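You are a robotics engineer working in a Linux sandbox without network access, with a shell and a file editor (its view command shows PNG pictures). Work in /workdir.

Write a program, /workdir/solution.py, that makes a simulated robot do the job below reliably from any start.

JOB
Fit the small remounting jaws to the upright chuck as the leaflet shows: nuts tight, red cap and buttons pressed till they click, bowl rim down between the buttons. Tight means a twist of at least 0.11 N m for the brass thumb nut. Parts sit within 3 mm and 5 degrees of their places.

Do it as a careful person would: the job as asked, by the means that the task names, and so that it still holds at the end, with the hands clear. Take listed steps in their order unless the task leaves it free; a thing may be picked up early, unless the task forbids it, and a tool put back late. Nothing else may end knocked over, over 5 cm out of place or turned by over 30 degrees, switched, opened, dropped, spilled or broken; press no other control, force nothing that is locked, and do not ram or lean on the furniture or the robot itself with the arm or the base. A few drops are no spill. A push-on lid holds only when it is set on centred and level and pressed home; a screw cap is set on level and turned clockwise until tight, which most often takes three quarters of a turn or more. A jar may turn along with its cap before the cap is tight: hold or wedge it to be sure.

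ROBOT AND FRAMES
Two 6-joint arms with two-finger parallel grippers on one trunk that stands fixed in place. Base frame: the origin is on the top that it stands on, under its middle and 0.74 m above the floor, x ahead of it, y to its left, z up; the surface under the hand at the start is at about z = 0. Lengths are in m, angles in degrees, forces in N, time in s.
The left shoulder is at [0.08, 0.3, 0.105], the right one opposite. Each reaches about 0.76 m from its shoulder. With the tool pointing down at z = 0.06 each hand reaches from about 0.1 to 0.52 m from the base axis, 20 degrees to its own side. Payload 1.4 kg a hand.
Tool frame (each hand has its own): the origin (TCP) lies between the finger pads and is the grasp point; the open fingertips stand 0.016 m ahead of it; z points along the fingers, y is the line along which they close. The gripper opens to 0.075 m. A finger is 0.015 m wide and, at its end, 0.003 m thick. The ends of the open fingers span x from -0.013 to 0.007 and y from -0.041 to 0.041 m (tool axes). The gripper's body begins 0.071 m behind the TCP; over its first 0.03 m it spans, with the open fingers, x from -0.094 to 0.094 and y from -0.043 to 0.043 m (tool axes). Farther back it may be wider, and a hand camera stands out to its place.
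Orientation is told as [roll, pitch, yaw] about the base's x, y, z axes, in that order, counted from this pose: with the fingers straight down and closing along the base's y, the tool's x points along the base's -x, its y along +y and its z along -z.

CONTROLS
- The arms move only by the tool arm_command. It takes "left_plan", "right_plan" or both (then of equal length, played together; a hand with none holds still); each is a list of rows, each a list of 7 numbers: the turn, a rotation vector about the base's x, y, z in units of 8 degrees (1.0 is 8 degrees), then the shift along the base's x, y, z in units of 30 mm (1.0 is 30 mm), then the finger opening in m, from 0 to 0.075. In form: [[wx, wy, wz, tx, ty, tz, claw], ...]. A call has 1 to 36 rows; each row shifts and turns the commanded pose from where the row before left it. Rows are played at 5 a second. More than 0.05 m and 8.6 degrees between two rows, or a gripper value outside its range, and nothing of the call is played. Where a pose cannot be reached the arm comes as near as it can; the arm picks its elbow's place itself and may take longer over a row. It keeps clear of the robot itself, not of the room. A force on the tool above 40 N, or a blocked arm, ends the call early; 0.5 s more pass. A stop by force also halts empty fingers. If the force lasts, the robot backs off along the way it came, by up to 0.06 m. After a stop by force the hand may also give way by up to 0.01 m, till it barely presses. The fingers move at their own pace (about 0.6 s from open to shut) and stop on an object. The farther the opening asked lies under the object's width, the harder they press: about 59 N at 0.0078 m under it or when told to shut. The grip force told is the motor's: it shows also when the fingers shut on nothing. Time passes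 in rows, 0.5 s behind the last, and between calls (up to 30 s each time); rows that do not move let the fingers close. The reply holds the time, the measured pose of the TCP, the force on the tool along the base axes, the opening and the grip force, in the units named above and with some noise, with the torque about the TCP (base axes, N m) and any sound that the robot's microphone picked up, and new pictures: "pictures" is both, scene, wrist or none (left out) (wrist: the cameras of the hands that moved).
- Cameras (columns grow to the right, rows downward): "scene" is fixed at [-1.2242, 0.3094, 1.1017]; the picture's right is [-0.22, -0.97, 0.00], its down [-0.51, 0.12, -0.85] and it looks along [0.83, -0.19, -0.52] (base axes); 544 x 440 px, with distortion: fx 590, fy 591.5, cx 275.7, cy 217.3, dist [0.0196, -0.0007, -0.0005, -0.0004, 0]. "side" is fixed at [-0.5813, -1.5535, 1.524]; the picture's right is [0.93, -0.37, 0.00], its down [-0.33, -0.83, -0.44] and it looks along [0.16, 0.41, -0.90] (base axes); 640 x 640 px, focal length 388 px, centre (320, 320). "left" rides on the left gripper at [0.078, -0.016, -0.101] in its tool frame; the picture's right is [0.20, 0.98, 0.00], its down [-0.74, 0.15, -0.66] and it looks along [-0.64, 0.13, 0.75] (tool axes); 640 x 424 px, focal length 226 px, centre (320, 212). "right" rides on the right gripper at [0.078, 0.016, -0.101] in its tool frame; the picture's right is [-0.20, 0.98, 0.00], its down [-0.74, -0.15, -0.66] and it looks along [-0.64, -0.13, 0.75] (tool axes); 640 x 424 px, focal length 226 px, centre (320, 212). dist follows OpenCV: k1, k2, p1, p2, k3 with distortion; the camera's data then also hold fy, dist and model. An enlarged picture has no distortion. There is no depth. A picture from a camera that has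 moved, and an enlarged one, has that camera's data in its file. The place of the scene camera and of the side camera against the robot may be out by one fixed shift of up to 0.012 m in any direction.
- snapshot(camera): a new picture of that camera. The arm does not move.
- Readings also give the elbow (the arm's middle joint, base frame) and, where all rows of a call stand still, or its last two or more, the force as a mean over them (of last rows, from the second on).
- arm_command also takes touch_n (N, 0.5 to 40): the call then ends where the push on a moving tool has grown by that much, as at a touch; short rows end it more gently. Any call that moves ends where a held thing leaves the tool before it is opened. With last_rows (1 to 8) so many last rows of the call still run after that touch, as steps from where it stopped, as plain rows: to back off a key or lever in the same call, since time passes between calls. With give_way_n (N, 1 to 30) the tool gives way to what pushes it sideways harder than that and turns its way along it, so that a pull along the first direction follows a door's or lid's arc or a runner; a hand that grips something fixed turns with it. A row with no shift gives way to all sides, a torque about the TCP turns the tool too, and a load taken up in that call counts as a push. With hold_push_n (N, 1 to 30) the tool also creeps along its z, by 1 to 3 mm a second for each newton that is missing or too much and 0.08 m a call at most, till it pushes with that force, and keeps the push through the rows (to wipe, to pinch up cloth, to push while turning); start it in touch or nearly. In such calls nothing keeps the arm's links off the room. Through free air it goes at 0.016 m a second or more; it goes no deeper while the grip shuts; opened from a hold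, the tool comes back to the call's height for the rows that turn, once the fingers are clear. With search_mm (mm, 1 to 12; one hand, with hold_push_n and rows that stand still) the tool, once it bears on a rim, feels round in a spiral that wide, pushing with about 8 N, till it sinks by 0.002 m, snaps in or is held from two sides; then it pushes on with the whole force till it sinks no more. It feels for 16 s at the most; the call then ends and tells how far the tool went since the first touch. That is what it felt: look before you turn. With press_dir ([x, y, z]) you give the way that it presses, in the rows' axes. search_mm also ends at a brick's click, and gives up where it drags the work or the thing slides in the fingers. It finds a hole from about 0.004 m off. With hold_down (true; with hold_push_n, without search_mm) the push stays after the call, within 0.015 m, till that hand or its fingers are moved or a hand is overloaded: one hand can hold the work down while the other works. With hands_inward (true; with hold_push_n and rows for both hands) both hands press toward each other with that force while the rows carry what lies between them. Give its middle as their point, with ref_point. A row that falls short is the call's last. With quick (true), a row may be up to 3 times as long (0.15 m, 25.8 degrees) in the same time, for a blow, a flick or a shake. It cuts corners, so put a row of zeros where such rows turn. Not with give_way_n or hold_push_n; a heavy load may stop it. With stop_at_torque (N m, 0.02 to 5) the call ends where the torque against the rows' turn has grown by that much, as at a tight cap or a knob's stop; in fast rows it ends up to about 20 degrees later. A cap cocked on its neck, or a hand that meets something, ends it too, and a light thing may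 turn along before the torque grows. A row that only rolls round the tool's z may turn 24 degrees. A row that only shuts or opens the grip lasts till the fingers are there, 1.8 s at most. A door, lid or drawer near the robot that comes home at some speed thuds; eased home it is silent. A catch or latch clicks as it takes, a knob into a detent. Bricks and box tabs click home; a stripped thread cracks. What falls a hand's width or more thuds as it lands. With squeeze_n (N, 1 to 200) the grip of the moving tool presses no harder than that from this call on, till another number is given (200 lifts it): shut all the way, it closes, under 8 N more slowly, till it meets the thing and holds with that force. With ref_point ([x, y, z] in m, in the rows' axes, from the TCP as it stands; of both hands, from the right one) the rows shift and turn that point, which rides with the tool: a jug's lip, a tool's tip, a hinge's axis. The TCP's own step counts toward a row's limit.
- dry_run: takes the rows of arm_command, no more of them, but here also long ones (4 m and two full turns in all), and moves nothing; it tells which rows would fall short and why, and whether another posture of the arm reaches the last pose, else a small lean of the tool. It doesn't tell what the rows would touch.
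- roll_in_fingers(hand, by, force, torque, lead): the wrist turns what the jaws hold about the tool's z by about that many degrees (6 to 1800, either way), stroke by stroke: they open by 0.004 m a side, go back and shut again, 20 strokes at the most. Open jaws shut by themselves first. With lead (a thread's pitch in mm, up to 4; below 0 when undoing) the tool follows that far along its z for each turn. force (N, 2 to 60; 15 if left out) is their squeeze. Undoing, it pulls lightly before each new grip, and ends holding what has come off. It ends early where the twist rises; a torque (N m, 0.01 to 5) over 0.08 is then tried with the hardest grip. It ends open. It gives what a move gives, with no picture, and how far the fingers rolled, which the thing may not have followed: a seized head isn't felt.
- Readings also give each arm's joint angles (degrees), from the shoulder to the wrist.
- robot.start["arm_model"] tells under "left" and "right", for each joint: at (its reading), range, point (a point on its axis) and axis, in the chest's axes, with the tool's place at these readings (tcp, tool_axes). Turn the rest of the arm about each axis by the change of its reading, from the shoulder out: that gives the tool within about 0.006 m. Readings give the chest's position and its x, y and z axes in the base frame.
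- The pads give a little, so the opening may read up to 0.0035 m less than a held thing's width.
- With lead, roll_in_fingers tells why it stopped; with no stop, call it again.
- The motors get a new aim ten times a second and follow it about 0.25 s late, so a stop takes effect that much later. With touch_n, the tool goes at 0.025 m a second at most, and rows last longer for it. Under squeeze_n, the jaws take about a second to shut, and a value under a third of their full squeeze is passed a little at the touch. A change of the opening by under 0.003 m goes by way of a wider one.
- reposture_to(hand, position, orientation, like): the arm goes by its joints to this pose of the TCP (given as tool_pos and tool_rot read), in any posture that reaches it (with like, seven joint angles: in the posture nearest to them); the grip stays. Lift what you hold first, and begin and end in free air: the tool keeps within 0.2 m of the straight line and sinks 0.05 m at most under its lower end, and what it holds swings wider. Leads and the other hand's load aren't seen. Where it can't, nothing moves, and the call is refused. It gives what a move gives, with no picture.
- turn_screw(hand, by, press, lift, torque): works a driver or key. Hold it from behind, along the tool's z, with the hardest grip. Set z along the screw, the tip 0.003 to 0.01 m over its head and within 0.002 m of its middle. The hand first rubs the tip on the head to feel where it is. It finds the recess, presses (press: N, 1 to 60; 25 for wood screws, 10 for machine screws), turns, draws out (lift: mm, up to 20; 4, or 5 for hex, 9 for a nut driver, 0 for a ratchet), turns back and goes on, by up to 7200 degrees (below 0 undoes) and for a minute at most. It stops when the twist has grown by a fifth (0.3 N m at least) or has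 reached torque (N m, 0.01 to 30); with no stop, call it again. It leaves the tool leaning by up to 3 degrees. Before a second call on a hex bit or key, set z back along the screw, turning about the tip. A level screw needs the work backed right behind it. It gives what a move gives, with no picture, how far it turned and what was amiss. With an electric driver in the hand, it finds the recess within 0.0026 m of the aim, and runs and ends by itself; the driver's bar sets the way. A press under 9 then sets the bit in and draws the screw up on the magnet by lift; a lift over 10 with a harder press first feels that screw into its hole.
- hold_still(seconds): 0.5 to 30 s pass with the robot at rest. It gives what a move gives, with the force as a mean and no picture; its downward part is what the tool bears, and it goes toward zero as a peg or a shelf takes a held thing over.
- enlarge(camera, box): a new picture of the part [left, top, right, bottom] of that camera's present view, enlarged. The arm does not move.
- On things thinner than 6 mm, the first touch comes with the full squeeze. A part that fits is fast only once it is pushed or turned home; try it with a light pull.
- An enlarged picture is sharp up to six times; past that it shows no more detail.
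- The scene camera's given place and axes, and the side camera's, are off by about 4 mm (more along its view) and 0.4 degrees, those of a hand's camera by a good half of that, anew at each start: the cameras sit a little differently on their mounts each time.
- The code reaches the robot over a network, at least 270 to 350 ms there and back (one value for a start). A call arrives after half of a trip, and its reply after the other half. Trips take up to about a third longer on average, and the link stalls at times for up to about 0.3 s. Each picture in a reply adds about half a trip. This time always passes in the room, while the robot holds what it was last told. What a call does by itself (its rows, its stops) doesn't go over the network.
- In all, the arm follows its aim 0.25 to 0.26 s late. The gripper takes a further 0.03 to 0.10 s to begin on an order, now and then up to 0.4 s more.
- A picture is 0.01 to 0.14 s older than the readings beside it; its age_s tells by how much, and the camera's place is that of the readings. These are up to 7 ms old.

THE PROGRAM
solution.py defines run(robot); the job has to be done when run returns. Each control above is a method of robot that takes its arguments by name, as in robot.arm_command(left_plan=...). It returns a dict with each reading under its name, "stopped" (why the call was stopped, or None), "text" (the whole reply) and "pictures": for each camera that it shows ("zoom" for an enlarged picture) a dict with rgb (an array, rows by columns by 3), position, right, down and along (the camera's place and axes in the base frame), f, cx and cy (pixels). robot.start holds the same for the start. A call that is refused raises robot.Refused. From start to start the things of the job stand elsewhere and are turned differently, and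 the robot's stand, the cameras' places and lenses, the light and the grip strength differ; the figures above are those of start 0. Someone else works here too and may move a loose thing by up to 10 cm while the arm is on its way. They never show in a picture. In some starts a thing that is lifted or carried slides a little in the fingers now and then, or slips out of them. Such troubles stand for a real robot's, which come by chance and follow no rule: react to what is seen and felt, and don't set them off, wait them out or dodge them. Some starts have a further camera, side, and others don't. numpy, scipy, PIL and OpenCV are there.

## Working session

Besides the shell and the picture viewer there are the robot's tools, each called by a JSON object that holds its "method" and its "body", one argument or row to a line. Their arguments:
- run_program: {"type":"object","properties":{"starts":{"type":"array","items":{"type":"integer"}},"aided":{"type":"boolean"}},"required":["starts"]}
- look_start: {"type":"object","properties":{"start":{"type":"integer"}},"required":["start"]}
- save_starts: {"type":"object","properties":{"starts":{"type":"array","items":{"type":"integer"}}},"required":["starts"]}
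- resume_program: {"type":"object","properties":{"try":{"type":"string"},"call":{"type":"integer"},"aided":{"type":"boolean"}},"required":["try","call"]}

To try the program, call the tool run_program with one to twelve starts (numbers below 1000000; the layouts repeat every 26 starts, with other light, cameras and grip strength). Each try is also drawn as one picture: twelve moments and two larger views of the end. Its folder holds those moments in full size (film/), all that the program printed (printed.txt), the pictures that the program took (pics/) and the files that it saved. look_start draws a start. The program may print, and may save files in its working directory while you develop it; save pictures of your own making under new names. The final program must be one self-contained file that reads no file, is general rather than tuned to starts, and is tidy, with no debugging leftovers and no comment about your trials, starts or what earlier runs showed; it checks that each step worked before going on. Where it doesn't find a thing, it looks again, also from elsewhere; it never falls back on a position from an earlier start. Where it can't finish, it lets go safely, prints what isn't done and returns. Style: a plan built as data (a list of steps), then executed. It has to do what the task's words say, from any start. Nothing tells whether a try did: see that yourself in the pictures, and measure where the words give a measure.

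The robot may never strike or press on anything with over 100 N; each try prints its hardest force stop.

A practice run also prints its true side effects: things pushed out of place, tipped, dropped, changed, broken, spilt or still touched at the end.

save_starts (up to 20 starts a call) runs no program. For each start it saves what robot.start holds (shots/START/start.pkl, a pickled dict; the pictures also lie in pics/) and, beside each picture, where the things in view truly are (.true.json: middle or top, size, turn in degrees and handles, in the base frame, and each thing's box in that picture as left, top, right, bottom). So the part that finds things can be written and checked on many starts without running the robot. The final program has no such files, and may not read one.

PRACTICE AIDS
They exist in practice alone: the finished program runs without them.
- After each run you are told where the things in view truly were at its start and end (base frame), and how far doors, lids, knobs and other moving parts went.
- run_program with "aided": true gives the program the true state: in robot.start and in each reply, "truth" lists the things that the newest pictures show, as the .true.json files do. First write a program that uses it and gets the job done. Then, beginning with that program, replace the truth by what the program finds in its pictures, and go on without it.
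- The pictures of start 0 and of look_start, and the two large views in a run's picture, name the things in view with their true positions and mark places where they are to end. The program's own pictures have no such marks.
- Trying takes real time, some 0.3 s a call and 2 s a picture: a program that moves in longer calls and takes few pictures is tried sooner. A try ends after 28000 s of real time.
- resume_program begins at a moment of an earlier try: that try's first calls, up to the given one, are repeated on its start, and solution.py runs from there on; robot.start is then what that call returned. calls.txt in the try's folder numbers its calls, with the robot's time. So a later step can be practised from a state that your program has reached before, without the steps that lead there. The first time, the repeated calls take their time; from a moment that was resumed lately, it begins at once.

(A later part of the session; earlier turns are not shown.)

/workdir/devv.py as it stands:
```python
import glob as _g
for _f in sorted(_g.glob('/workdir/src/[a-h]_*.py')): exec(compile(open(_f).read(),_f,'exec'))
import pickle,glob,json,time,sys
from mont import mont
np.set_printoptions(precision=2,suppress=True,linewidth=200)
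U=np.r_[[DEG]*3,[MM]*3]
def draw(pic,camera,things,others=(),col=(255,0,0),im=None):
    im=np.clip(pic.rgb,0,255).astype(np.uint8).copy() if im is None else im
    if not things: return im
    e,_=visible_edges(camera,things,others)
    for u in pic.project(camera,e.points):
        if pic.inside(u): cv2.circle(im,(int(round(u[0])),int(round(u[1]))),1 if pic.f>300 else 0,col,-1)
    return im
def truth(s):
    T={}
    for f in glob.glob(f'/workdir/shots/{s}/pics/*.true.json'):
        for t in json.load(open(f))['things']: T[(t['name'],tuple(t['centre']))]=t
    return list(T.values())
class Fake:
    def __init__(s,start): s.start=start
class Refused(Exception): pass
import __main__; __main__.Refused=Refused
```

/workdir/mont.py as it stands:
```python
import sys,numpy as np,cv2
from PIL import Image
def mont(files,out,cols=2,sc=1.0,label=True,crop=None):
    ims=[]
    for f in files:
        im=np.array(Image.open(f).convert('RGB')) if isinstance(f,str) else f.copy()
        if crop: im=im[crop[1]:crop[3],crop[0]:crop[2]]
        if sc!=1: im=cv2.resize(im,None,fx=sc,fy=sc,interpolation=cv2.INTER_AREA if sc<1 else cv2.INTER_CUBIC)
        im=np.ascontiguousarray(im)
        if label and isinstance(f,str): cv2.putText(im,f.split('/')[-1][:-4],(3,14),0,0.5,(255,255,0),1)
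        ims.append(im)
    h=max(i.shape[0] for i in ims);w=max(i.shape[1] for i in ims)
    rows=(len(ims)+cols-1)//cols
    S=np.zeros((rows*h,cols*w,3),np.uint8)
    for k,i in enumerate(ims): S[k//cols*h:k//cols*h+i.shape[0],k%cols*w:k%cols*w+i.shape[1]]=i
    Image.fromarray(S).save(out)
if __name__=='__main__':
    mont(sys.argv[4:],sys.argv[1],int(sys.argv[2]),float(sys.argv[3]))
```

{"method": "run_program", "body": {
  "starts": [1,2,5,8,9,11,12,13,14,15,16,17]
}}

```text
start 1: the program ran to its end; ended at 1276 s after 686 calls; force stops 0; side effects: none; picture: runs/026_start1/film.png
truly, at the start (base frame, m): small plywood quarter middle [0.166, -0.14, 0.006], turned 163.0 degrees; small plywood quarter middle [0.272, -0.35, 0.006], turned -108.0 degrees; small plywood quarter middle [0.413, -0.425, 0.006], turned 75.0 degrees; small plywood quarter middle [0.49, 0.021, 0.006], turned -90.0 degrees; rough ash bowl middle [0.557, 0.211, 0.032], turned -79.0 degrees; red dust cap middle [0.359, -0.023, 0.023], turned -80.0 degrees; brass thumb nut middle [0.288, 0.135, 0.025], turned -80.0 degrees; black jaw button middle [0.329, 0.142, 0.021], turned -80.0 degrees; black jaw button middle [0.371, 0.15, 0.021], turned -80.0 degrees; brass thumb nut middle [0.295, 0.094, 0.025], turned -80.0 degrees; black jaw button middle [0.337, 0.101, 0.021], turned -80.0 degrees; black jaw button middle [0.378, 0.108, 0.021], turned -80.0 degrees; brass thumb nut middle [0.303, 0.052, 0.025], turned -80.0 degrees; black jaw button middle [0.344, 0.06, 0.021], turned -80.0 degrees; black jaw button middle [0.385, 0.067, 0.021], turned -80.0 degrees; brass thumb nut middle [0.304, -0.007, 0.025], turned 6.0 degrees
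truly, at the end (base frame, m): small plywood quarter middle [0.348, -0.218, 0.078], turned 180.0 degrees; small plywood quarter middle [0.29, -0.16, 0.078], turned 90.0 degrees; small plywood quarter middle [0.348, -0.102, 0.078], turned 0.0 degrees; small plywood quarter middle [0.406, -0.16, 0.078], turned -90.0 degrees; rough ash bowl middle [0.348, -0.16, 0.116], turned -125.0 degrees; black jaw button middle [0.317, -0.086, 0.087], turned -103.0 degrees; black jaw button middle [0.274, -0.129, 0.087], turned -118.0 degrees; brass thumb nut middle [0.348, -0.114, 0.091], turned -89.0 degrees; black jaw button middle [0.422, -0.13, 0.087], turned -119.0 degrees; black jaw button middle [0.317, -0.234, 0.087], turned -89.0 degrees; brass thumb nut middle [0.348, -0.206, 0.091], turned -103.0 degrees; black jaw button middle [0.378, -0.086, 0.087], turned -104.0 degrees; black jaw button middle [0.422, -0.191, 0.087], turned -104.0 degrees; brass thumb nut middle [0.302, -0.16, 0.091], turned -4.0 degrees; black jaw button middle [0.274, -0.191, 0.087], turned -104.0 degrees
Trying again: a button is not where it was
All steps are done.

start 2: the program ran to its end; ended at 1371 s after 739 calls; force stops 0; side effects: none; picture: runs/026_start2/film.png
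truly, at the start (base frame, m): small plywood quarter middle [0.206, -0.359, 0.006], turned -135.0 degrees; small plywood quarter middle [0.36, -0.408, 0.006], turned -87.0 degrees; small plywood quarter middle [0.451, -0.36, 0.006], turned -90.0 degrees; small plywood quarter middle [0.432, -0.072, 0.006], turned -78.0 degrees; rough ash bowl middle [0.469, 0.211, 0.032], turned -54.0 degrees; leaflet middle [0.597, -0.13, 0.133], turned -89.0 degrees; button board middle [0.231, 0.051, 0.009], turned -67.0 degrees; padauk wedge middle [0.313, -0.615, 0.012], turned -90.0 degrees; maple wedge middle [0.243, -0.615, 0.012], turned -90.0 degrees; walnut floor disc middle [0.453, -0.65, 0.012], turned -90.0 degrees; maple wedge middle [0.313, -0.7, 0.012], turned -90.0 degrees; walnut wedge middle [0.243, -0.7, 0.012], turned -90.0 degrees
truly, at the end (base frame, m): small plywood quarter middle [0.298, -0.218, 0.078], turned 180.0 degrees; small plywood quarter middle [0.24, -0.16, 0.078], turned 90.0 degrees; small plywood quarter middle [0.298, -0.102, 0.078], turned 0.0 degrees; small plywood quarter middle [0.356, -0.16, 0.078], turned -90.0 degrees; rough ash bowl middle [0.298, -0.16, 0.116], turned -98.0 degrees; black jaw button middle [0.329, -0.086, 0.087], turned -104.0 degrees; black jaw button middle [0.372, -0.13, 0.087], turned -104.0 degrees; black jaw button middle [0.224, -0.191, 0.087], turned -134.0 degrees; black jaw button middle [0.267, -0.234, 0.087], turned -104.0 degrees
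Trying again: the right hand stopped: stopped in row 10 (right hand): the held thing left the tool; the commanded pose is now the measured one
Trying again: the right hand stopped: stopped in row 8 (right hand): the held thing left the tool; the commanded pose is now the measured one
All steps are done.

start 5: the program ran to its end; ended at 1357 s after 746 calls; force stops 0; side effects: none; picture: runs/026_start5/film.png
truly, at the start (base frame, m): small plywood quarter middle [0.124, -0.096, 0.006], turned 32.0 degrees; small plywood quarter middle [0.295, -0.296, 0.006], turned -168.0 degrees; small plywood quarter middle [0.46, -0.362, 0.006], turned -56.0 degrees; small plywood quarter middle [0.469, -0.04, 0.006], turned -78.0 degrees; rough ash bowl middle [0.496, 0.202, 0.032], turned -3.0 degrees; red dust cap middle [0.314, 0.041, 0.023], turned -90.0 degrees; brass thumb nut middle [0.279, 0.227, 0.025], turned -2.0 degrees; black jaw button middle [0.314, 0.209, 0.021], turned -90.0 degrees; black jaw button middle [0.356, 0.209, 0.021], turned -90.0 degrees; brass thumb nut middle [0.272, 0.167, 0.025], turned -90.0 degrees; black jaw button middle [0.314, 0.167, 0.021], turned -90.0 degrees; black jaw button middle [0.356, 0.167, 0.021], turned -90.0 degrees; brass thumb nut middle [0.272, 0.125, 0.025], turned -90.0 degrees; black jaw button middle [0.314, 0.125, 0.021], turned -90.0 degrees; black jaw button middle [0.356, 0.125, 0.021], turned -90.0 degrees; brass thumb nut middle [0.272, 0.083, 0.025], turned -90.0 degrees
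truly, at the end (base frame, m): small plywood quarter middle [0.29, -0.16, 0.078], turned 90.0 degrees; small plywood quarter middle [0.348, -0.218, 0.078], turned 180.0 degrees; small plywood quarter middle [0.348, -0.102, 0.078], turned 1.0 degrees; small plywood quarter middle [0.406, -0.16, 0.078], turned -89.0 degrees; rough ash bowl middle [0.348, -0.16, 0.116], turned -48.0 degrees; black jaw button middle [0.275, -0.129, 0.087], turned -142.0 degrees; black jaw button middle [0.317, -0.086, 0.087], turned -127.0 degrees; black jaw button middle [0.421, -0.129, 0.087], turned -127.0 degrees; black jaw button middle [0.378, -0.086, 0.087], turned -112.0 degrees; black jaw button middle [0.422, -0.19, 0.087], turned -127.0 degrees; black jaw button middle [0.379, -0.234, 0.087], turned -142.0 degrees; black jaw button middle [0.274, -0.19, 0.087], turned -127.0 degrees; black jaw button middle [0.317, -0.234, 0.087], turned -127.0 degrees
All steps are done.

start 8: the program ran to its end; ended at 1403 s after 746 calls; force stops 0; side effects: none; picture: runs/026_start8/film.png
truly, at the start (base frame, m): small plywood quarter middle [0.2, -0.43, 0.006], turned -21.0 degrees; small plywood quarter middle [0.209, -0.108, 0.006], turned 6.0 degrees; small plywood quarter middle [0.389, -0.408, 0.006], turned -79.0 degrees; small plywood quarter middle [0.194, 0.017, 0.006], turned 14.0 degrees; rough ash bowl middle [0.539, 0.247, 0.032], turned -84.0 degrees; brass thumb nut middle [0.319, 0.195, 0.025], turned -90.0 degrees; black jaw button middle [0.361, 0.195, 0.021], turned -90.0 degrees; black jaw button middle [0.403, 0.194, 0.021], turned -90.0 degrees; black jaw button middle [0.36, 0.153, 0.021], turned -90.0 degrees; black jaw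 button middle [0.402, 0.152, 0.021], turned -90.0 degrees; black jaw button middle [0.36, 0.111, 0.021], turned -90.0 degrees; black jaw button middle [0.402, 0.11, 0.021], turned -90.0 degrees; black jaw button middle [0.36, 0.069, 0.021], turned -90.0 degrees; black jaw button middle [0.402, 0.068, 0.021], turned -90.0 degrees; button board middle [0.36, 0.111, 0.009], turned -90.0 degrees; leaflet middle [0.646, -0.123, 0.133], turned -89.0 degrees
truly, at the end (base frame, m): small plywood quarter middle [0.29, -0.16, 0.078], turned 90.0 degrees; small plywood quarter middle [0.406, -0.16, 0.078], turned -89.0 degrees; small plywood quarter middle [0.348, -0.102, 0.078], turned 0.0 degrees; small plywood quarter middle [0.348, -0.218, 0.078], turned -180.0 degrees; rough ash bowl middle [0.348, -0.16, 0.116], turned -129.0 degrees; black jaw button middle [0.379, -0.086, 0.087], turned -113.0 degrees; black jaw button middle [0.421, -0.129, 0.087], turned -113.0 degrees; black jaw button middle [0.274, -0.191, 0.087], turned -114.0 degrees; black jaw button middle [0.318, -0.234, 0.087], turned -129.0 degrees
Trying again: a button is not where it was
All steps are done.

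start 9: the program ran to its end; ended at 1394 s after 749 calls; force stops 1, the hardest at 40 N; side effects: none; picture: runs/026_start9/film.png
truly, at the start (base frame, m): small plywood quarter middle [0.204, -0.068, 0.006], turned -34.0 degrees; small plywood quarter middle [0.298, -0.353, 0.006], turned -98.0 degrees; small plywood quarter middle [0.423, -0.357, 0.006], turned -121.0 degrees; small plywood quarter middle [0.199, 0.099, 0.006], turned 100.0 degrees; rough ash bowl middle [0.587, 0.172, 0.032], turned -105.0 degrees; red dust cap middle [0.369, -0.003, 0.023], turned -91.0 degrees; brass thumb nut middle [0.329, 0.165, 0.025], turned -91.0 degrees; black jaw button middle [0.371, 0.165, 0.021], turned -91.0 degrees; black jaw button middle [0.413, 0.164, 0.021], turned -91.0 degrees; brass thumb nut middle [0.329, 0.123, 0.025], turned -91.0 degrees; black jaw button middle [0.371, 0.123, 0.021], turned -91.0 degrees; black jaw button middle [0.413, 0.122, 0.021], turned -91.0 degrees; brass thumb nut middle [0.328, 0.081, 0.025], turned -91.0 degrees; black jaw button middle [0.37, 0.081, 0.021], turned -91.0 degrees; black jaw button middle [0.412, 0.08, 0.021], turned -91.0 degrees; brass thumb nut middle [0.328, 0.039, 0.025], turned -91.0 degrees
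truly, at the end (base frame, m): small plywood quarter middle [0.348, -0.218, 0.078], turned -180.0 degrees; small plywood quarter middle [0.348, -0.102, 0.078], turned 0.0 degrees; small plywood quarter middle [0.406, -0.16, 0.078], turned -90.0 degrees; small plywood quarter middle [0.29, -0.16, 0.078], turned 90.0 degrees; rough ash bowl middle [0.348, -0.16, 0.116], turned -150.0 degrees; black jaw button middle [0.379, -0.086, 0.087], turned -113.0 degrees; black jaw button middle [0.274, -0.129, 0.087], turned -127.0 degrees; black jaw button middle [0.422, -0.13, 0.087], turned -128.0 degrees; black jaw button middle [0.317, -0.086, 0.087], turned -128.0 degrees; black jaw button middle [0.422, -0.191, 0.087], turned -113.0 degrees; black jaw button middle [0.379, -0.234, 0.087], turned -128.0 degrees; black jaw button middle [0.274, -0.19, 0.087], turned -113.0 degrees; black jaw button middle [0.317, -0.234, 0.087], turned -99.0 degrees
Trying again: a quarter is not where it was
Trying again: the right hand stopped: stopped in row 3 (right hand): the force on the tool passed its limit at 40 N (the readings are from after the stop); the commanded pose is now the measured one
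All steps are done.

start 11: the program ran to its end; ended at 1504 s after 804 calls; force stops 0; side effects: none; picture: runs/026_start11/film.png
truly, at the start (base frame, m): small plywood quarter middle [0.252, -0.19, 0.006], turned -68.0 degrees; small plywood quarter middle [0.386, -0.306, 0.006], turned -122.0 degrees; small plywood quarter middle [0.501, -0.26, 0.006], turned -90.0 degrees; small plywood quarter middle [0.173, 0.066, 0.006], turned -36.0 degrees; rough ash bowl middle [0.586, 0.323, 0.032], turned -96.0 degrees; red dust cap middle [0.36, 0.094, 0.023], turned -94.0 degrees; brass thumb nut middle [0.33, 0.265, 0.025], turned -94.0 degrees; black jaw button middle [0.372, 0.262, 0.021], turned -94.0 degrees; black jaw button middle [0.414, 0.259, 0.021], turned -94.0 degrees; brass thumb nut middle [0.327, 0.223, 0.025], turned -94.0 degrees; black jaw button middle [0.369, 0.22, 0.021], turned -94.0 degrees; black jaw button middle [0.411, 0.217, 0.021], turned -94.0 degrees; black jaw button middle [0.366, 0.178, 0.021], turned -94.0 degrees; black jaw button middle [0.408, 0.175, 0.021], turned -94.0 degrees; black jaw button middle [0.363, 0.136, 0.021], turned -94.0 degrees; black jaw button middle [0.405, 0.133, 0.021], turned -94.0 degrees
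truly, at the end (base frame, m): small plywood quarter middle [0.29, -0.06, 0.078], turned 90.0 degrees; small plywood quarter middle [0.406, -0.06, 0.078], turned -89.0 degrees; small plywood quarter middle [0.348, -0.002, 0.078], turned 1.0 degrees; small plywood quarter middle [0.348, -0.118, 0.078], turned 180.0 degrees; rough ash bowl middle [0.349, -0.061, 0.116], turned -142.0 degrees; black jaw button middle [0.317, -0.134, 0.087], turned -119.0 degrees; black jaw button middle [0.274, -0.091, 0.087], turned -132.0 degrees; black jaw button middle [0.421, -0.029, 0.087], turned -119.0 degrees; black jaw button middle [0.378, 0.014, 0.087], turned -102.0 degrees
Trying again: a quarter is not where it was
Trying again: the right hand doesn't get to its place
Trying again: a nut doesn't hold in its place
Trying again: a button is not where it was
All steps are done.

start 12: the program ran to its end; ended at 1388 s after 774 calls; force stops 0; side effects: none; picture: runs/026_start12/film.png
truly, at the start (base frame, m): small plywood quarter middle [0.143, -0.162, 0.006], turned 128.0 degrees; small plywood quarter middle [0.324, -0.236, 0.006], turned -110.0 degrees; small plywood quarter middle [0.437, -0.316, 0.006], turned -96.0 degrees; small plywood quarter middle [0.466, 0.178, 0.006], turned -100.0 degrees; rough ash bowl middle [0.399, 0.381, 0.032], turned -107.0 degrees; red dust cap middle [0.273, 0.04, 0.023], turned -84.0 degrees; brass thumb nut middle [0.214, 0.203, 0.025], turned -84.0 degrees; black jaw button middle [0.256, 0.207, 0.021], turned -84.0 degrees; black jaw button middle [0.298, 0.212, 0.021], turned -84.0 degrees; brass thumb nut middle [0.218, 0.161, 0.025], turned -84.0 degrees; black jaw button middle [0.26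, 0.165, 0.021], turned -84.0 degrees; black jaw button middle [0.302, 0.17, 0.021], turned -84.0 degrees; brass thumb nut middle [0.223, 0.119, 0.025], turned -84.0 degrees; black jaw button middle [0.265, 0.124, 0.021], turned -84.0 degrees; black jaw button middle [0.306, 0.128, 0.021], turned -84.0 degrees; brass thumb nut middle [0.227, 0.077, 0.025], turned -84.0 degrees
truly, at the end (base frame, m): small plywood quarter middle [0.29, -0.06, 0.078], turned 91.0 degrees; small plywood quarter middle [0.406, -0.06, 0.078], turned -89.0 degrees; small plywood quarter middle [0.348, -0.118, 0.078], turned -179.0 degrees; small plywood quarter middle [0.348, -0.002, 0.078], turned 1.0 degrees; rough ash bowl middle [0.347, -0.059, 0.116], turned 179.0 degrees; black jaw button middle [0.274, -0.03, 0.087], turned -150.0 degrees; black jaw button middle [0.317, 0.013, 0.087], turned -119.0 degrees; black jaw button middle [0.421, -0.029, 0.087], turned -105.0 degrees; black jaw button middle [0.275, -0.091, 0.087], turned -120.0 degrees; black jaw button middle [0.379, -0.133, 0.087], turned -121.0 degrees; black jaw button middle [0.378, 0.014, 0.087], turned -90.0 degrees; black jaw button middle [0.318, -0.134, 0.087], turned -105.0 degrees
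Trying again: the left hand can't get there
All steps are done.

start 13: the program ran to its end; ended at 1400 s after 719 calls; force stops 0; side effects: none; picture: runs/026_start13/film.png
truly, at the start (base frame, m): small plywood quarter middle [0.146, -0.188, 0.006], turned 4.0 degrees; small plywood quarter middle [0.299, -0.244, 0.006], turned -96.0 degrees; small plywood quarter middle [0.401, -0.26, 0.006], turned -90.0 degrees; small plywood quarter middle [0.368, 0.193, 0.006], turned -87.0 degrees; rough ash bowl middle [0.504, 0.3, 0.032], turned -96.0 degrees; button board middle [0.231, 0.189, 0.009], turned -85.0 degrees; leaflet middle [0.543, -0.06, 0.133], turned -90.0 degrees; walnut floor disc middle [0.403, -0.55, 0.012], turned -90.0 degrees; padauk wedge middle [0.263, -0.515, 0.012], turned -90.0 degrees; maple wedge middle [0.193, -0.515, 0.012], turned -90.0 degrees; maple wedge middle [0.263, -0.6, 0.012], turned -90.0 degrees; walnut wedge middle [0.193, -0.6, 0.012], turned -90.0 degrees
truly, at the end (base frame, m): small plywood quarter middle [0.248, -0.118, 0.078], turned -180.0 degrees; small plywood quarter middle [0.306, -0.06, 0.078], turned -90.0 degrees; small plywood quarter middle [0.19, -0.06, 0.078], turned 90.0 degrees; small plywood quarter middle [0.248, -0.002, 0.078], turned 0.0 degrees; rough ash bowl middle [0.247, -0.06, 0.116], turned -157.0 degrees; black jaw button middle [0.174, -0.091, 0.087], turned 176.0 degrees; black jaw button middle [0.279, 0.014, 0.087], turned -123.0 degrees; black jaw button middle [0.322, -0.029, 0.087], turned -109.0 degrees; black jaw button middle [0.322, -0.091, 0.087], turned -124.0 degrees; black jaw button middle [0.217, -0.134, 0.087], turned -124.0 degrees
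Trying again: the left hand can't get there
Trying again: the left hand can't get there
Trying again: the left hand can't get there
Trying again: the left hand can't get there
Trying again: the left hand can't get there
Trying again: the left hand can't get there
Trying again: the left hand can't get there
All steps are done.

start 14: the program ran to its end; ended at 1393 s after 792 calls; force stops 0; side effects: none; picture: runs/026_start14/film.png
truly, at the start (base frame, m): small plywood quarter middle [0.144, -0.162, 0.006], turned 169.0 degrees; small plywood quarter middle [0.397, -0.254, 0.006], turned 155.0 degrees; small plywood quarter middle [0.452, -0.063, 0.006], turned 109.0 degrees; small plywood quarter middle [0.459, 0.142, 0.006], turned -60.0 degrees; rough ash bowl middle [0.449, 0.335, 0.032], turned -107.0 degrees; red dust cap middle [0.178, -0.007, 0.023], turned -123.0 degrees; padauk wedge middle [0.363, -0.515, 0.012], turned -90.0 degrees; maple wedge middle [0.293, -0.515, 0.012], turned -90.0 degrees; walnut floor disc middle [0.503, -0.55, 0.012], turned -90.0 degrees; button board middle [0.224, 0.063, 0.009], turned -123.0 degrees; maple wedge middle [0.363, -0.6, 0.012], turned -90.0 degrees; walnut wedge middle [0.293, -0.6, 0.012], turned -90.0 degrees; leaflet middle [0.65, -0.043, 0.133], turned -89.0 degrees
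truly, at the end (base frame, m): small plywood quarter middle [0.29, -0.06, 0.078], turned 90.0 degrees; small plywood quarter middle [0.406, -0.06, 0.078], turned -90.0 degrees; small plywood quarter middle [0.348, -0.118, 0.078], turned 180.0 degrees; small plywood quarter middle [0.348, -0.002, 0.078], turned 0.0 degrees; rough ash bowl middle [0.348, -0.059, 0.116], turned -167.0 degrees; red dust cap middle [0.348, -0.06, 0.069], turned -124.0 degrees; black jaw button middle [0.422, -0.029, 0.087], turned -146.0 degrees; black jaw button middle [0.378, 0.014, 0.087], turned -146.0 degrees; black jaw button middle [0.317, -0.134, 0.087], turned -147.0 degrees; black jaw button middle [0.274, -0.091, 0.087], turned -146.0 degrees
All steps are done.

start 15: the program ran to its end; ended at 1492 s after 876 calls; force stops 1, the hardest at 40 N; side effects: none; picture: runs/026_start15/film.png
truly, at the start (base frame, m): small plywood quarter middle [0.159, -0.399, 0.006], turned -175.0 degrees; small plywood quarter middle [0.315, -0.351, 0.006], turned 118.0 degrees; small plywood quarter middle [0.469, -0.36, 0.006], turned -84.0 degrees; small plywood quarter middle [0.428, 0.055, 0.006], turned -82.0 degrees; rough ash bowl middle [0.541, 0.245, 0.032], turned -96.0 degrees; red dust cap middle [0.297, 0.046, 0.023], turned -79.0 degrees; button board middle [0.28, 0.128, 0.009], turned -79.0 degrees; leaflet middle [0.643, -0.16, 0.133], turned -90.0 degrees; padauk wedge middle [0.363, -0.615, 0.012], turned -90.0 degrees; maple wedge middle [0.293, -0.615, 0.012], turned -90.0 degrees; walnut floor disc middle [0.503, -0.65, 0.012], turned -90.0 degrees; maple wedge middle [0.363, -0.7, 0.012], turned -90.0 degrees; walnut wedge middle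 [0.293, -0.7, 0.012], turned -90.0 degrees
truly, at the end (base frame, m): small plywood quarter middle [0.29, -0.16, 0.078], turned 90.0 degrees; small plywood quarter middle [0.348, -0.218, 0.078], turned 180.0 degrees; small plywood quarter middle [0.348, -0.102, 0.078], turned 0.0 degrees; small plywood quarter middle [0.406, -0.16, 0.078], turned -90.0 degrees; rough ash bowl middle [0.349, -0.16, 0.116], turned -127.0 degrees; red dust cap middle [0.348, -0.16, 0.069], turned -139.0 degrees; black jaw button middle [0.378, -0.086, 0.087], turned -102.0 degrees; black jaw button middle [0.422, -0.13, 0.087], turned -117.0 degrees; black jaw button middle [0.317, -0.234, 0.087], turned -132.0 degrees
Trying again: the right hand stopped: stopped in row 13 (right hand): the held thing left the tool; the commanded pose is now the measured one
Trying again: the right hand stopped: stopped in row 4 (right hand): the force on the tool passed its limit at 40 N (the readings are from after the stop); the commanded pose is now the measured one
Trying again: a button doesn't go into its place
All steps are done.

start 16: the program ran to its end; ended at 202 s after 40 calls; force stops 0; side effects: none; picture: runs/026_start16/film.png
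truly, at the start (base frame, m): small plywood quarter middle [0.126, -0.01, 0.006], turned -118.0 degrees; small plywood quarter middle [0.482, 0.15, 0.006], turned -94.0 degrees; small plywood quarter middle [0.217, 0.269, 0.006], turned 176.0 degrees; small plywood quarter middle [0.47, 0.417, 0.006], turned -82.0 degrees; rough ash bowl middle [0.574, 0.625, 0.032], turned -101.0 degrees; red dust cap middle [0.343, 0.422, 0.023], turned -56.0 degrees; brass thumb nut middle [0.204, 0.553, 0.025], turned 145.0 degrees; black jaw button middle [0.248, 0.562, 0.021], turned -56.0 degrees; black jaw button middle [0.283, 0.585, 0.021], turned -56.0 degrees; brass thumb nut middle [0.237, 0.503, 0.025], turned -56.0 degrees; black jaw button middle [0.272, 0.527, 0.021], turned -56.0 degrees; brass thumb nut middle [0.261, 0.468, 0.025], turned -56.0 degrees; black jaw button middle [0.296, 0.492, 0.021], turned -56.0 degrees; brass thumb nut middle [0.284, 0.434, 0.025], turned -56.0 degrees; black jaw button middle [0.319, 0.457, 0.021], turned -56.0 degrees; maple wedge middle [0.363, -0.3, 0.012], turned -90.0 degrees
truly, at the end (base frame, m): small plywood quarter middle [0.126, -0.01, 0.006], turned -118.0 degrees; small plywood quarter middle [0.482, 0.15, 0.006], turned -94.0 degrees; small plywood quarter middle [0.217, 0.269, 0.006], turned 176.0 degrees; small plywood quarter middle [0.47, 0.417, 0.006], turned -82.0 degrees; rough ash bowl middle [0.574, 0.625, 0.032], turned -101.0 degrees; red dust cap middle [0.343, 0.422, 0.023], turned -56.0 degrees
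Gave up: a bowl is nowhere to be seen. Not done: find the chuck and all the parts; press the red cap into the bore; set the four quarters on their studs and pins; start the four thumb nuts on the studs; screw the nuts tight; press the eight buttons into the outermost holes; set the bowl rim down between the buttons

start 17: the program ran to its end; ended at 1349 s after 744 calls; force stops 0; side effects: none; picture: runs/026_start17/film.png
truly, at the start (base frame, m): small plywood quarter middle [0.151, -0.145, 0.006], turned -141.0 degrees; small plywood quarter middle [0.471, -0.151, 0.006], turned -93.0 degrees; small plywood quarter middle [0.494, -0.325, 0.006], turned -97.0 degrees; small plywood quarter middle [0.424, 0.049, 0.006], turned -78.0 degrees; rough ash bowl middle [0.539, 0.246, 0.032], turned -84.0 degrees; red dust cap middle [0.283, -0.029, 0.023], turned -87.0 degrees; brass thumb nut middle [0.232, 0.137, 0.025], turned -87.0 degrees; black jaw button middle [0.274, 0.139, 0.021], turned -87.0 degrees; black jaw button middle [0.316, 0.141, 0.021], turned -87.0 degrees; brass thumb nut middle [0.235, 0.095, 0.025], turned -87.0 degrees; black jaw button middle [0.276, 0.097, 0.021], turned -87.0 degrees; black jaw button middle [0.318, 0.1, 0.021], turned -87.0 degrees; brass thumb nut middle [0.237, 0.053, 0.025], turned -87.0 degrees; black jaw button middle [0.279, 0.055, 0.021], turned -87.0 degrees; black jaw button middle [0.321, 0.058, 0.021], turned -87.0 degrees; brass thumb nut middle [0.239, 0.011, 0.025], turned -87.0 degrees
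truly, at the end (base frame, m): small plywood quarter middle [0.29, -0.16, 0.078], turned 90.0 degrees; small plywood quarter middle [0.348, -0.218, 0.078], turned -180.0 degrees; small plywood quarter middle [0.348, -0.102, 0.078], turned 0.0 degrees; small plywood quarter middle [0.406, -0.16, 0.078], turned -90.0 degrees; rough ash bowl middle [0.348, -0.159, 0.116], turned -145.0 degrees; black jaw button middle [0.422, -0.19, 0.087], turned -140.0 degrees; black jaw button middle [0.317, -0.086, 0.087], turned -110.0 degrees; black jaw button middle [0.379, -0.234, 0.087], turned -140.0 degrees; black jaw button middle [0.378, -0.086, 0.087], turned -110.0 degrees; black jaw button middle [0.274, -0.13, 0.087], turned -95.0 degrees; black jaw button middle [0.421, -0.129, 0.087], turned -110.0 degrees; black jaw button middle [0.318, -0.234, 0.087], turned -125.0 degrees; black jaw button middle [0.274, -0.191, 0.087], turned -109.0 degrees
All steps are done.
```

```bash
cd /workdir
cat > t9.py <<'E'
from devv import *
for s in range(26):
    T=truth(s)
    def g(n): return [np.array(t['centre'][:2]) for t in T if n in t['name']]
    lf=g('leaflet');b=g('bowl');bd=g('board');q=g('plywood quarter')
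    print(s,'leaf',lf[:1],'bowl',b[:1],'board',bd[:1],'q',np.array(q).ravel())
E
python3 t9.py | sed 's/array//g'; for s in 2 15; do cut -c1-200 runs/026_start$s/log.txt | grep -B6 -A14 "held thing left" | grep -v -E "^--" | cut -c1-150 | head -60; done
```

```text
0 leaf [] bowl [([0.49, 0.26])] board [] q [ 0.2  -0.22  0.46 -0.23  0.37 -0.39  0.47 -0.01]
1 leaf [] bowl [([0.56, 0.21])] board [] q [ 0.17 -0.14  0.27 -0.35  0.41 -0.42  0.49  0.02]
2 leaf [([ 0.6 , -0.13])] bowl [([0.47, 0.21])] board [([0.23, 0.05])] q [ 0.21 -0.36  0.36 -0.41  0.45 -0.36  0.43 -0.07]
3 leaf [] bowl [([0.55, 0.26])] board [] q [ 0.21 -0.36  0.17 -0.04  0.39 -0.26  0.44  0.07]
4 leaf [] bowl [([0.47, 0.22])] board [] q [ 0.2  -0.14  0.22 -0.36  0.46 -0.42  0.46 -0.11]
5 leaf [] bowl [([0.5, 0.2])] board [] q [ 0.12 -0.1   0.29 -0.3   0.46 -0.36  0.47 -0.04]
6 leaf [([ 0.64, -0.06])] bowl [([0.54, 0.3 ])] board [([0.24, 0.18])] q [ 0.23 -0.3   0.39 -0.28  0.49 -0.27  0.47  0.09]
7 leaf [] bowl [([0.61, 0.3 ])] board [([0.29, 0.23])] q [ 0.32 -0.28  0.19 -0.04  0.48 -0.29  0.45  0.05]
8 leaf [([ 0.65, -0.12])] bowl [([0.54, 0.25])] board [([0.36, 0.11])] q [ 0.2  -0.43  0.21 -0.11  0.39 -0.41  0.19  0.02]
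9 leaf [] bowl [([0.59, 0.17])] board [] q [ 0.2  -0.07  0.3  -0.35  0.42 -0.36  0.2   0.1 ]
10 leaf [([ 0.64, -0.06])] bowl [([0.55, 0.35])] board [([0.28, 0.21])] q [ 0.18 -0.14  0.27 -0.34  0.45 -0.2   0.46  0.13]
11 leaf [] bowl [([0.59, 0.32])] board [] q [ 0.25 -0.19  0.39 -0.31  0.5  -0.26  0.17  0.07]
12 leaf [] bowl [([0.4 , 0.38])] board [] q [ 0.14 -0.16  0.32 -0.24  0.44 -0.32  0.47  0.18]
13 leaf [([ 0.54, -0.06])] bowl [([0.5, 0.3])] board [([0.23, 0.19])] q [ 0.15 -0.19  0.3  -0.24  0.4  -0.26  0.37  0.19]
14 leaf [([ 0.65, -0.04])] bowl [([0.45, 0.34])] board [([0.22, 0.06])] q [ 0.14 -0.16  0.4  -0.25  0.45 -0.06  0.46  0.14]
15 leaf [([ 0.64, -0.16])] bowl [([0.54, 0.24])] board [([0.28, 0.13])] q [ 0.16 -0.4   0.32 -0.35  0.47 -0.36  0.43  0.06]
16 leaf [] bowl [([0.57, 0.62])] board [] q [ 0.13 -0.01  0.48  0.15  0.22  0.27  0.47  0.42]
17 leaf [] bowl [([0.54, 0.25])] board [] q [ 0.15 -0.14  0.47 -0.15  0.49 -0.33  0.42  0.05]
18 leaf [([0.65, 0.05])] bowl [([0.56, 0.43])] board [([0.27, 0.24])] q [ 0.13 -0.1   0.32 -0.13  0.47 -0.17  0.5   0.14]
19 leaf [] bowl [([0.56, 0.22])] board [] q [ 0.25 -0.32  0.39 -0.38  0.48 -0.35  0.17  0.08]
20 leaf [([ 0.64, -0.16])] bowl [([0.57, 0.22])] board [([0.24, 0.03])] q [ 0.17 -0.22  0.15 -0.41  0.35 -0.39  0.4   0.13]
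21 leaf [] bowl [([0.47, 0.3 ])] board [] q [ 0.06 -0.17  0.31 -0.3   0.43 -0.29  0.43  0.07]
22 leaf [] bowl [([0.57, 0.29])] board [([0.3 , 0.19])] q [ 0.3  -0.33  0.46  0.03  0.46 -0.3   0.2  -0.1 ]
23 leaf [] bowl [([0.52, 0.45])] board [([0.29, 0.28])] q [ 0.18 -0.21  0.39 -0.2   0.15 -0.01  0.48  0.17]
24 leaf [([ 0.64, -0.16])] bowl [([0.59, 0.21])] board [([0.31, 0.12])] q [ 0.32 -0.33  0.47 -0.23  0.47  0.01]
25 leaf [([ 0.64, -0.11])] bowl [([0.58, 0.28])] board [([0.32, 0.15])] q [ 0.49 -0.06  0.29 -0.27  0.43 -0.42  0.49  0.1 ]
 103.6 #34 STEP quarter
 103.6 #34 PICK right quarter [438. -64.   6.] tilt 5 q [ 34.  47. -26. -19.   4.  70.] real 148
 111.7 #37   look r quarter True q0.99 n180 [-0.01 -0.02  0.13 -0.51 -0.    0.99]
 116.0 #40   look r quarter True q0.98 n159 [-0.14  0.05  0.89 -0.92  0.13  0.08]
 118.2 #41   held [-0.24 -0.05 -0.86 -0.7  -0.9   0.72] op 0.0586
 118.2 #41 PUT right [ 305. -155.   72.]
 121.5 #43    << ['heard: thud', 'stopped in row 10 (right hand): the held thing left the tool; the commanded pose is now the measured one']
 121.5 #43 TROUBLE the right hand stopped: stopped in row 10 (right hand): the held thing left the tool; the commanded pose is now the measured one
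 129.1 #47   look r quarter True q0.97 n177 [ 0.08  0.01 -0.14 -0.23 -0.7  -0.41]
 129.1 #47   look r board True q1.00 n65 [ 0.13 -0.02 -0.04  0.58  0.46  0.84]
 129.1 #47   look r chuck True q0.78 n201 [ 0.    0.07 -0.01  0.55 -0.03  0.08]
 129.1 #47   found quarter [442. -66.   6.] q1.00 n173 [  0.03  -0.1   14.82 -12.12  12.32   0.17]
 129.1 #47 PICK right quarter [442. -66.   6.] tilt 20 q [ 26.  36.  -9. -35.  16.  56.] real 175
 137.0 #50   look r quarter True q0.96 n166 [0.18 0.05 0.03 0.05 0.76 0.42]
 140.9 #53   look r quarter True q0.84 n116 [ 0.06 -0.12  0.13  1.5  -0.58  0.05]
 143.1 #54   held [-0.11 -0.31 -0.28 -0.13 -0.92  0.3 ] op 0.0584
 143.1 #54 PUT right [ 306. -156.   72.]
 148.7 #57   hold True q0.81 n114 [ 0.1  -0.01  0.03 -0.05  0.03  0.04] op 0.0584
 148.7 #57   look r chuck True q0.76 n198 [ 0.11  0.03 -0.02  0.15 -0.07  0.64]
 148.7 #57   aim tip [ 1.32  2.33 34.44] lean 0.4
 150.8 #59   hold True q0.81 n113 [ 0.16  0.    0.   -0.02  0.    0.03] op 0.0584
 150.8 #59   look r chuck True q0.77 n190 [ 0.04 -0.08  0.01  0.25 -0.57 -0.06]
 288.1 #147   look r board True q0.96 n108 [ 0.18  0.19  0.26 -1.16  1.24  0.23]
 288.1 #147   look r nut True q0.95 n89 [-0.06  0.05  0.01 -0.22 -0.04  0.26]
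 296.1 #153   look r board True q0.97 n109 [ 0.14 -0.02  0.07 -0.1   0.67 -0.01]
 296.1 #153   look r nut True q0.97 n63 [-0.05  0.03 -0.   -0.34  0.4   0.27]
 298.4 #154   held [-0.05  0.5   0.1   2.   -0.06  1.2 ] op 0.0205
 298.4 #154 PUT right [ 305. -203.   85.]
 301.2 #156    << ['stopped in row 8 (right hand): the held thing left the tool; the commanded pose is now the measured one']
 301.2 #156 TROUBLE the right hand stopped: stopped in row 8 (right hand): the held thing left the tool; the commanded pose is now the measured one
 307.6 #160   look r board True q0.87 n109 [ 0.04 -0.08 -0.07  1.34  0.01 -0.39]
 307.6 #160   look r chuck True q0.78 n593 [-0.01  0.08 -0.14 -0.35 -0.09  0.66]
 307.6 #160   found nut [213.   2.  25.] q0.85 n80 [ 0.01 -0.01 -0.   -0.57 -1.01 -0.03]
 307.6 #160 PICK right nut [213.   2.  25.] tilt 5 q [ 62.  22.   7. -31.  -1.  -1.] real 405
 313.7 #163   look r board True q0.96 n108 [ 0.14  0.16  0.27 -1.21  0.01  0.14]
 313.7 #163   look r nut True q0.91 n86 [-0.01  0.    0.01 -0.4   0.17  0.2 ]
 317.6 #166   look r board True q0.97 n110 [ 0.02 -0.06  0.23 -0.56  0.51 -0.12]
 317.6 #166   look r nut True q0.95 n62 [-0.05  0.02  0.    0.45 -0.53  0.17]
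 319.9 #167   held [ 0.06 -0.26 -0.16  0.01  0.06 -0.23] op 0.0203
 319.9 #167 PUT right [ 304. -111.   84.]
 325.3 #170   hold True q1.00 n65 [ 0.03 -0.   -0.28  0.27 -0.36 -0.04] op 0.0203
 325.3 #170   look r chuck True q0.67 n449 [ 0.21 -0.06 -0.09 -0.29 -0.18  0.96]
 325.3 #170   aim tip [-1.21  2.61 21.14] lean 1.3
 327.4 #172   hold True q1.00 n65 [ 0.01 -0.   -0.31  0.24 -0.35 -0.03] op 0.0203
 158.1 #76   confirm quarter True [-0.1  0.3  3.3] lean 4.3
 158.1 #76 PICK right quarter [ 470. -363.    6.] tilt 5 q [-13.  38. -12. -27.  -3. -72.] real 193
 168.5 #80   look r quarter True q0.99 n180 [-0.29 -0.15  0.05  1.02  0.61  1.04]
 173.9 #84   look r quarter True q0.96 n160 [ 0.01  0.05  0.36 -0.67  0.96  0.  ]
 176.0 #85   held [-0.38 -0.1  -0.29 -0.7   1.1   0.16] op 0.0586
 176.0 #85 PUT right [ 351. -162.   72.]
 179.6 #87    << ['stopped in row 13 (right hand): the held thing left the tool; the commanded pose is now the measured one']
 179.6 #87 TROUBLE the right hand stopped: stopped in row 13 (right hand): the held thing left the tool; the commanded pose is now the measured one
 186.9 #91   look r chuck True q0.81 n385 [ 0.04 -0.17  0.13 -0.07  1.19 -0.2 ]
 186.9 #91   found quarter [ 455. -305.    6.] q1.00 n182 [ 0.03  0.1   0.36 -5.36  7.11 -0.42]
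 186.9 #91 PICK right quarter [ 455. -305.    6.] tilt 5 q [ -0.  32.  -2. -33.  -0. -32.] real 222
 193.9 #94   look r quarter True q0.99 n165 [-0.21 -0.06 -0.08 -0.55  0.14  0.72]
 198.9 #98   look r quarter True q0.94 n73 [ 0.08 -0.04  0.76  1.94  0.96 -0.06]
 201.0 #99   held [-0.21 -0.14 -0.72 -2.99  1.32 -0.19] op 0.0591
 201.0 #99 PUT right [ 351. -162.   73.]
 207.3 #102   hold True q0.82 n127 [-0.11 -0.07  0.29  0.36 -0.08 -0.03] op 0.0591
 207.3 #102   look r chuck True q0.79 n332 [ 0.28 -0.23 -0.09 -0.39 -0.66  0.13]
 207.3 #102   aim tip [ 2.62  0.17 33.08] lean 0.5
 209.3 #104   hold True q0.78 n120 [-0.04 -0.01  0.36  0.29  0.03  0.02] op 0.0591
 209.3 #104   look r chuck True q0.76 n313 [ 0.22 -0.09  0.13 -0.35  1.25  0.16]
 209.3 #104   aim tip [ 0.78 -0.41 24.62] lean 0.1
 211.2 #106   hold True q0.77 n119 [-0.   -0.    0.29  0.37 -0.08  0.02] op 0.0591
```

```bash
cd /workdir; ls; wc -l src/*.py; cat build.sh
```

```text
__pycache__
build.sh
devv.py
ed.py
lay.py
mont.py
old
pics
runs
sheet.py
shots
sm.py
solution.py
src
src_old_013
src_old_023
start0
t1.py
t2.py
t3.py
t4.py
t5.py
t6.py
t7.py
t8.py
t9.py
v
x
  180 src/a_core.py
  241 src/b_shapes.py
  248 src/c_vision.py
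  264 src/d_hand.py
  194 src/e_world.py
  171 src/f_routes.py
  346 src/g_skills.py
   42 src/h_plan.py
 1686 total
#!/bin/bash
# usage: build.sh extra files...
cd /workdir; cat src/[a-h]_*.py "$@" > solution.py; python3 -m py_compile solution.py
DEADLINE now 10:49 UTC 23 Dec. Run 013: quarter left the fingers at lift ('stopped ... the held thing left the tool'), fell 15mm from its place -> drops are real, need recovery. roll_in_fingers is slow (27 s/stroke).
Chuck typ. (0.35,-0.15) or (0.35,-0.05). tints vs table green (logR/G, logB/G, logG): quarter(.33,-.03,.4) board(.48,-.22,-.1) bowl(.52,-.37,.08) plate(.03,.33,-.5) dark(.21,.19,-.85) cap(1.3,.05,-.7) nut(.47,-.84,.15)
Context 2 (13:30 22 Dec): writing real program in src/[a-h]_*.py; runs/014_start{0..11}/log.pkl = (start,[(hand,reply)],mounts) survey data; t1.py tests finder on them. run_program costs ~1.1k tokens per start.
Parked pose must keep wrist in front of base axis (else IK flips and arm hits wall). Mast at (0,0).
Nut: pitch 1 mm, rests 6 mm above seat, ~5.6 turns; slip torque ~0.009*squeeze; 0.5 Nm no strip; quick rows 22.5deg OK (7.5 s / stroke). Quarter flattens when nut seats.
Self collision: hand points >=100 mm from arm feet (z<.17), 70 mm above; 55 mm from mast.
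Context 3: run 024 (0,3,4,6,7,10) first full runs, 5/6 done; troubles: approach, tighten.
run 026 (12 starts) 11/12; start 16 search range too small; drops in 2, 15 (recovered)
```

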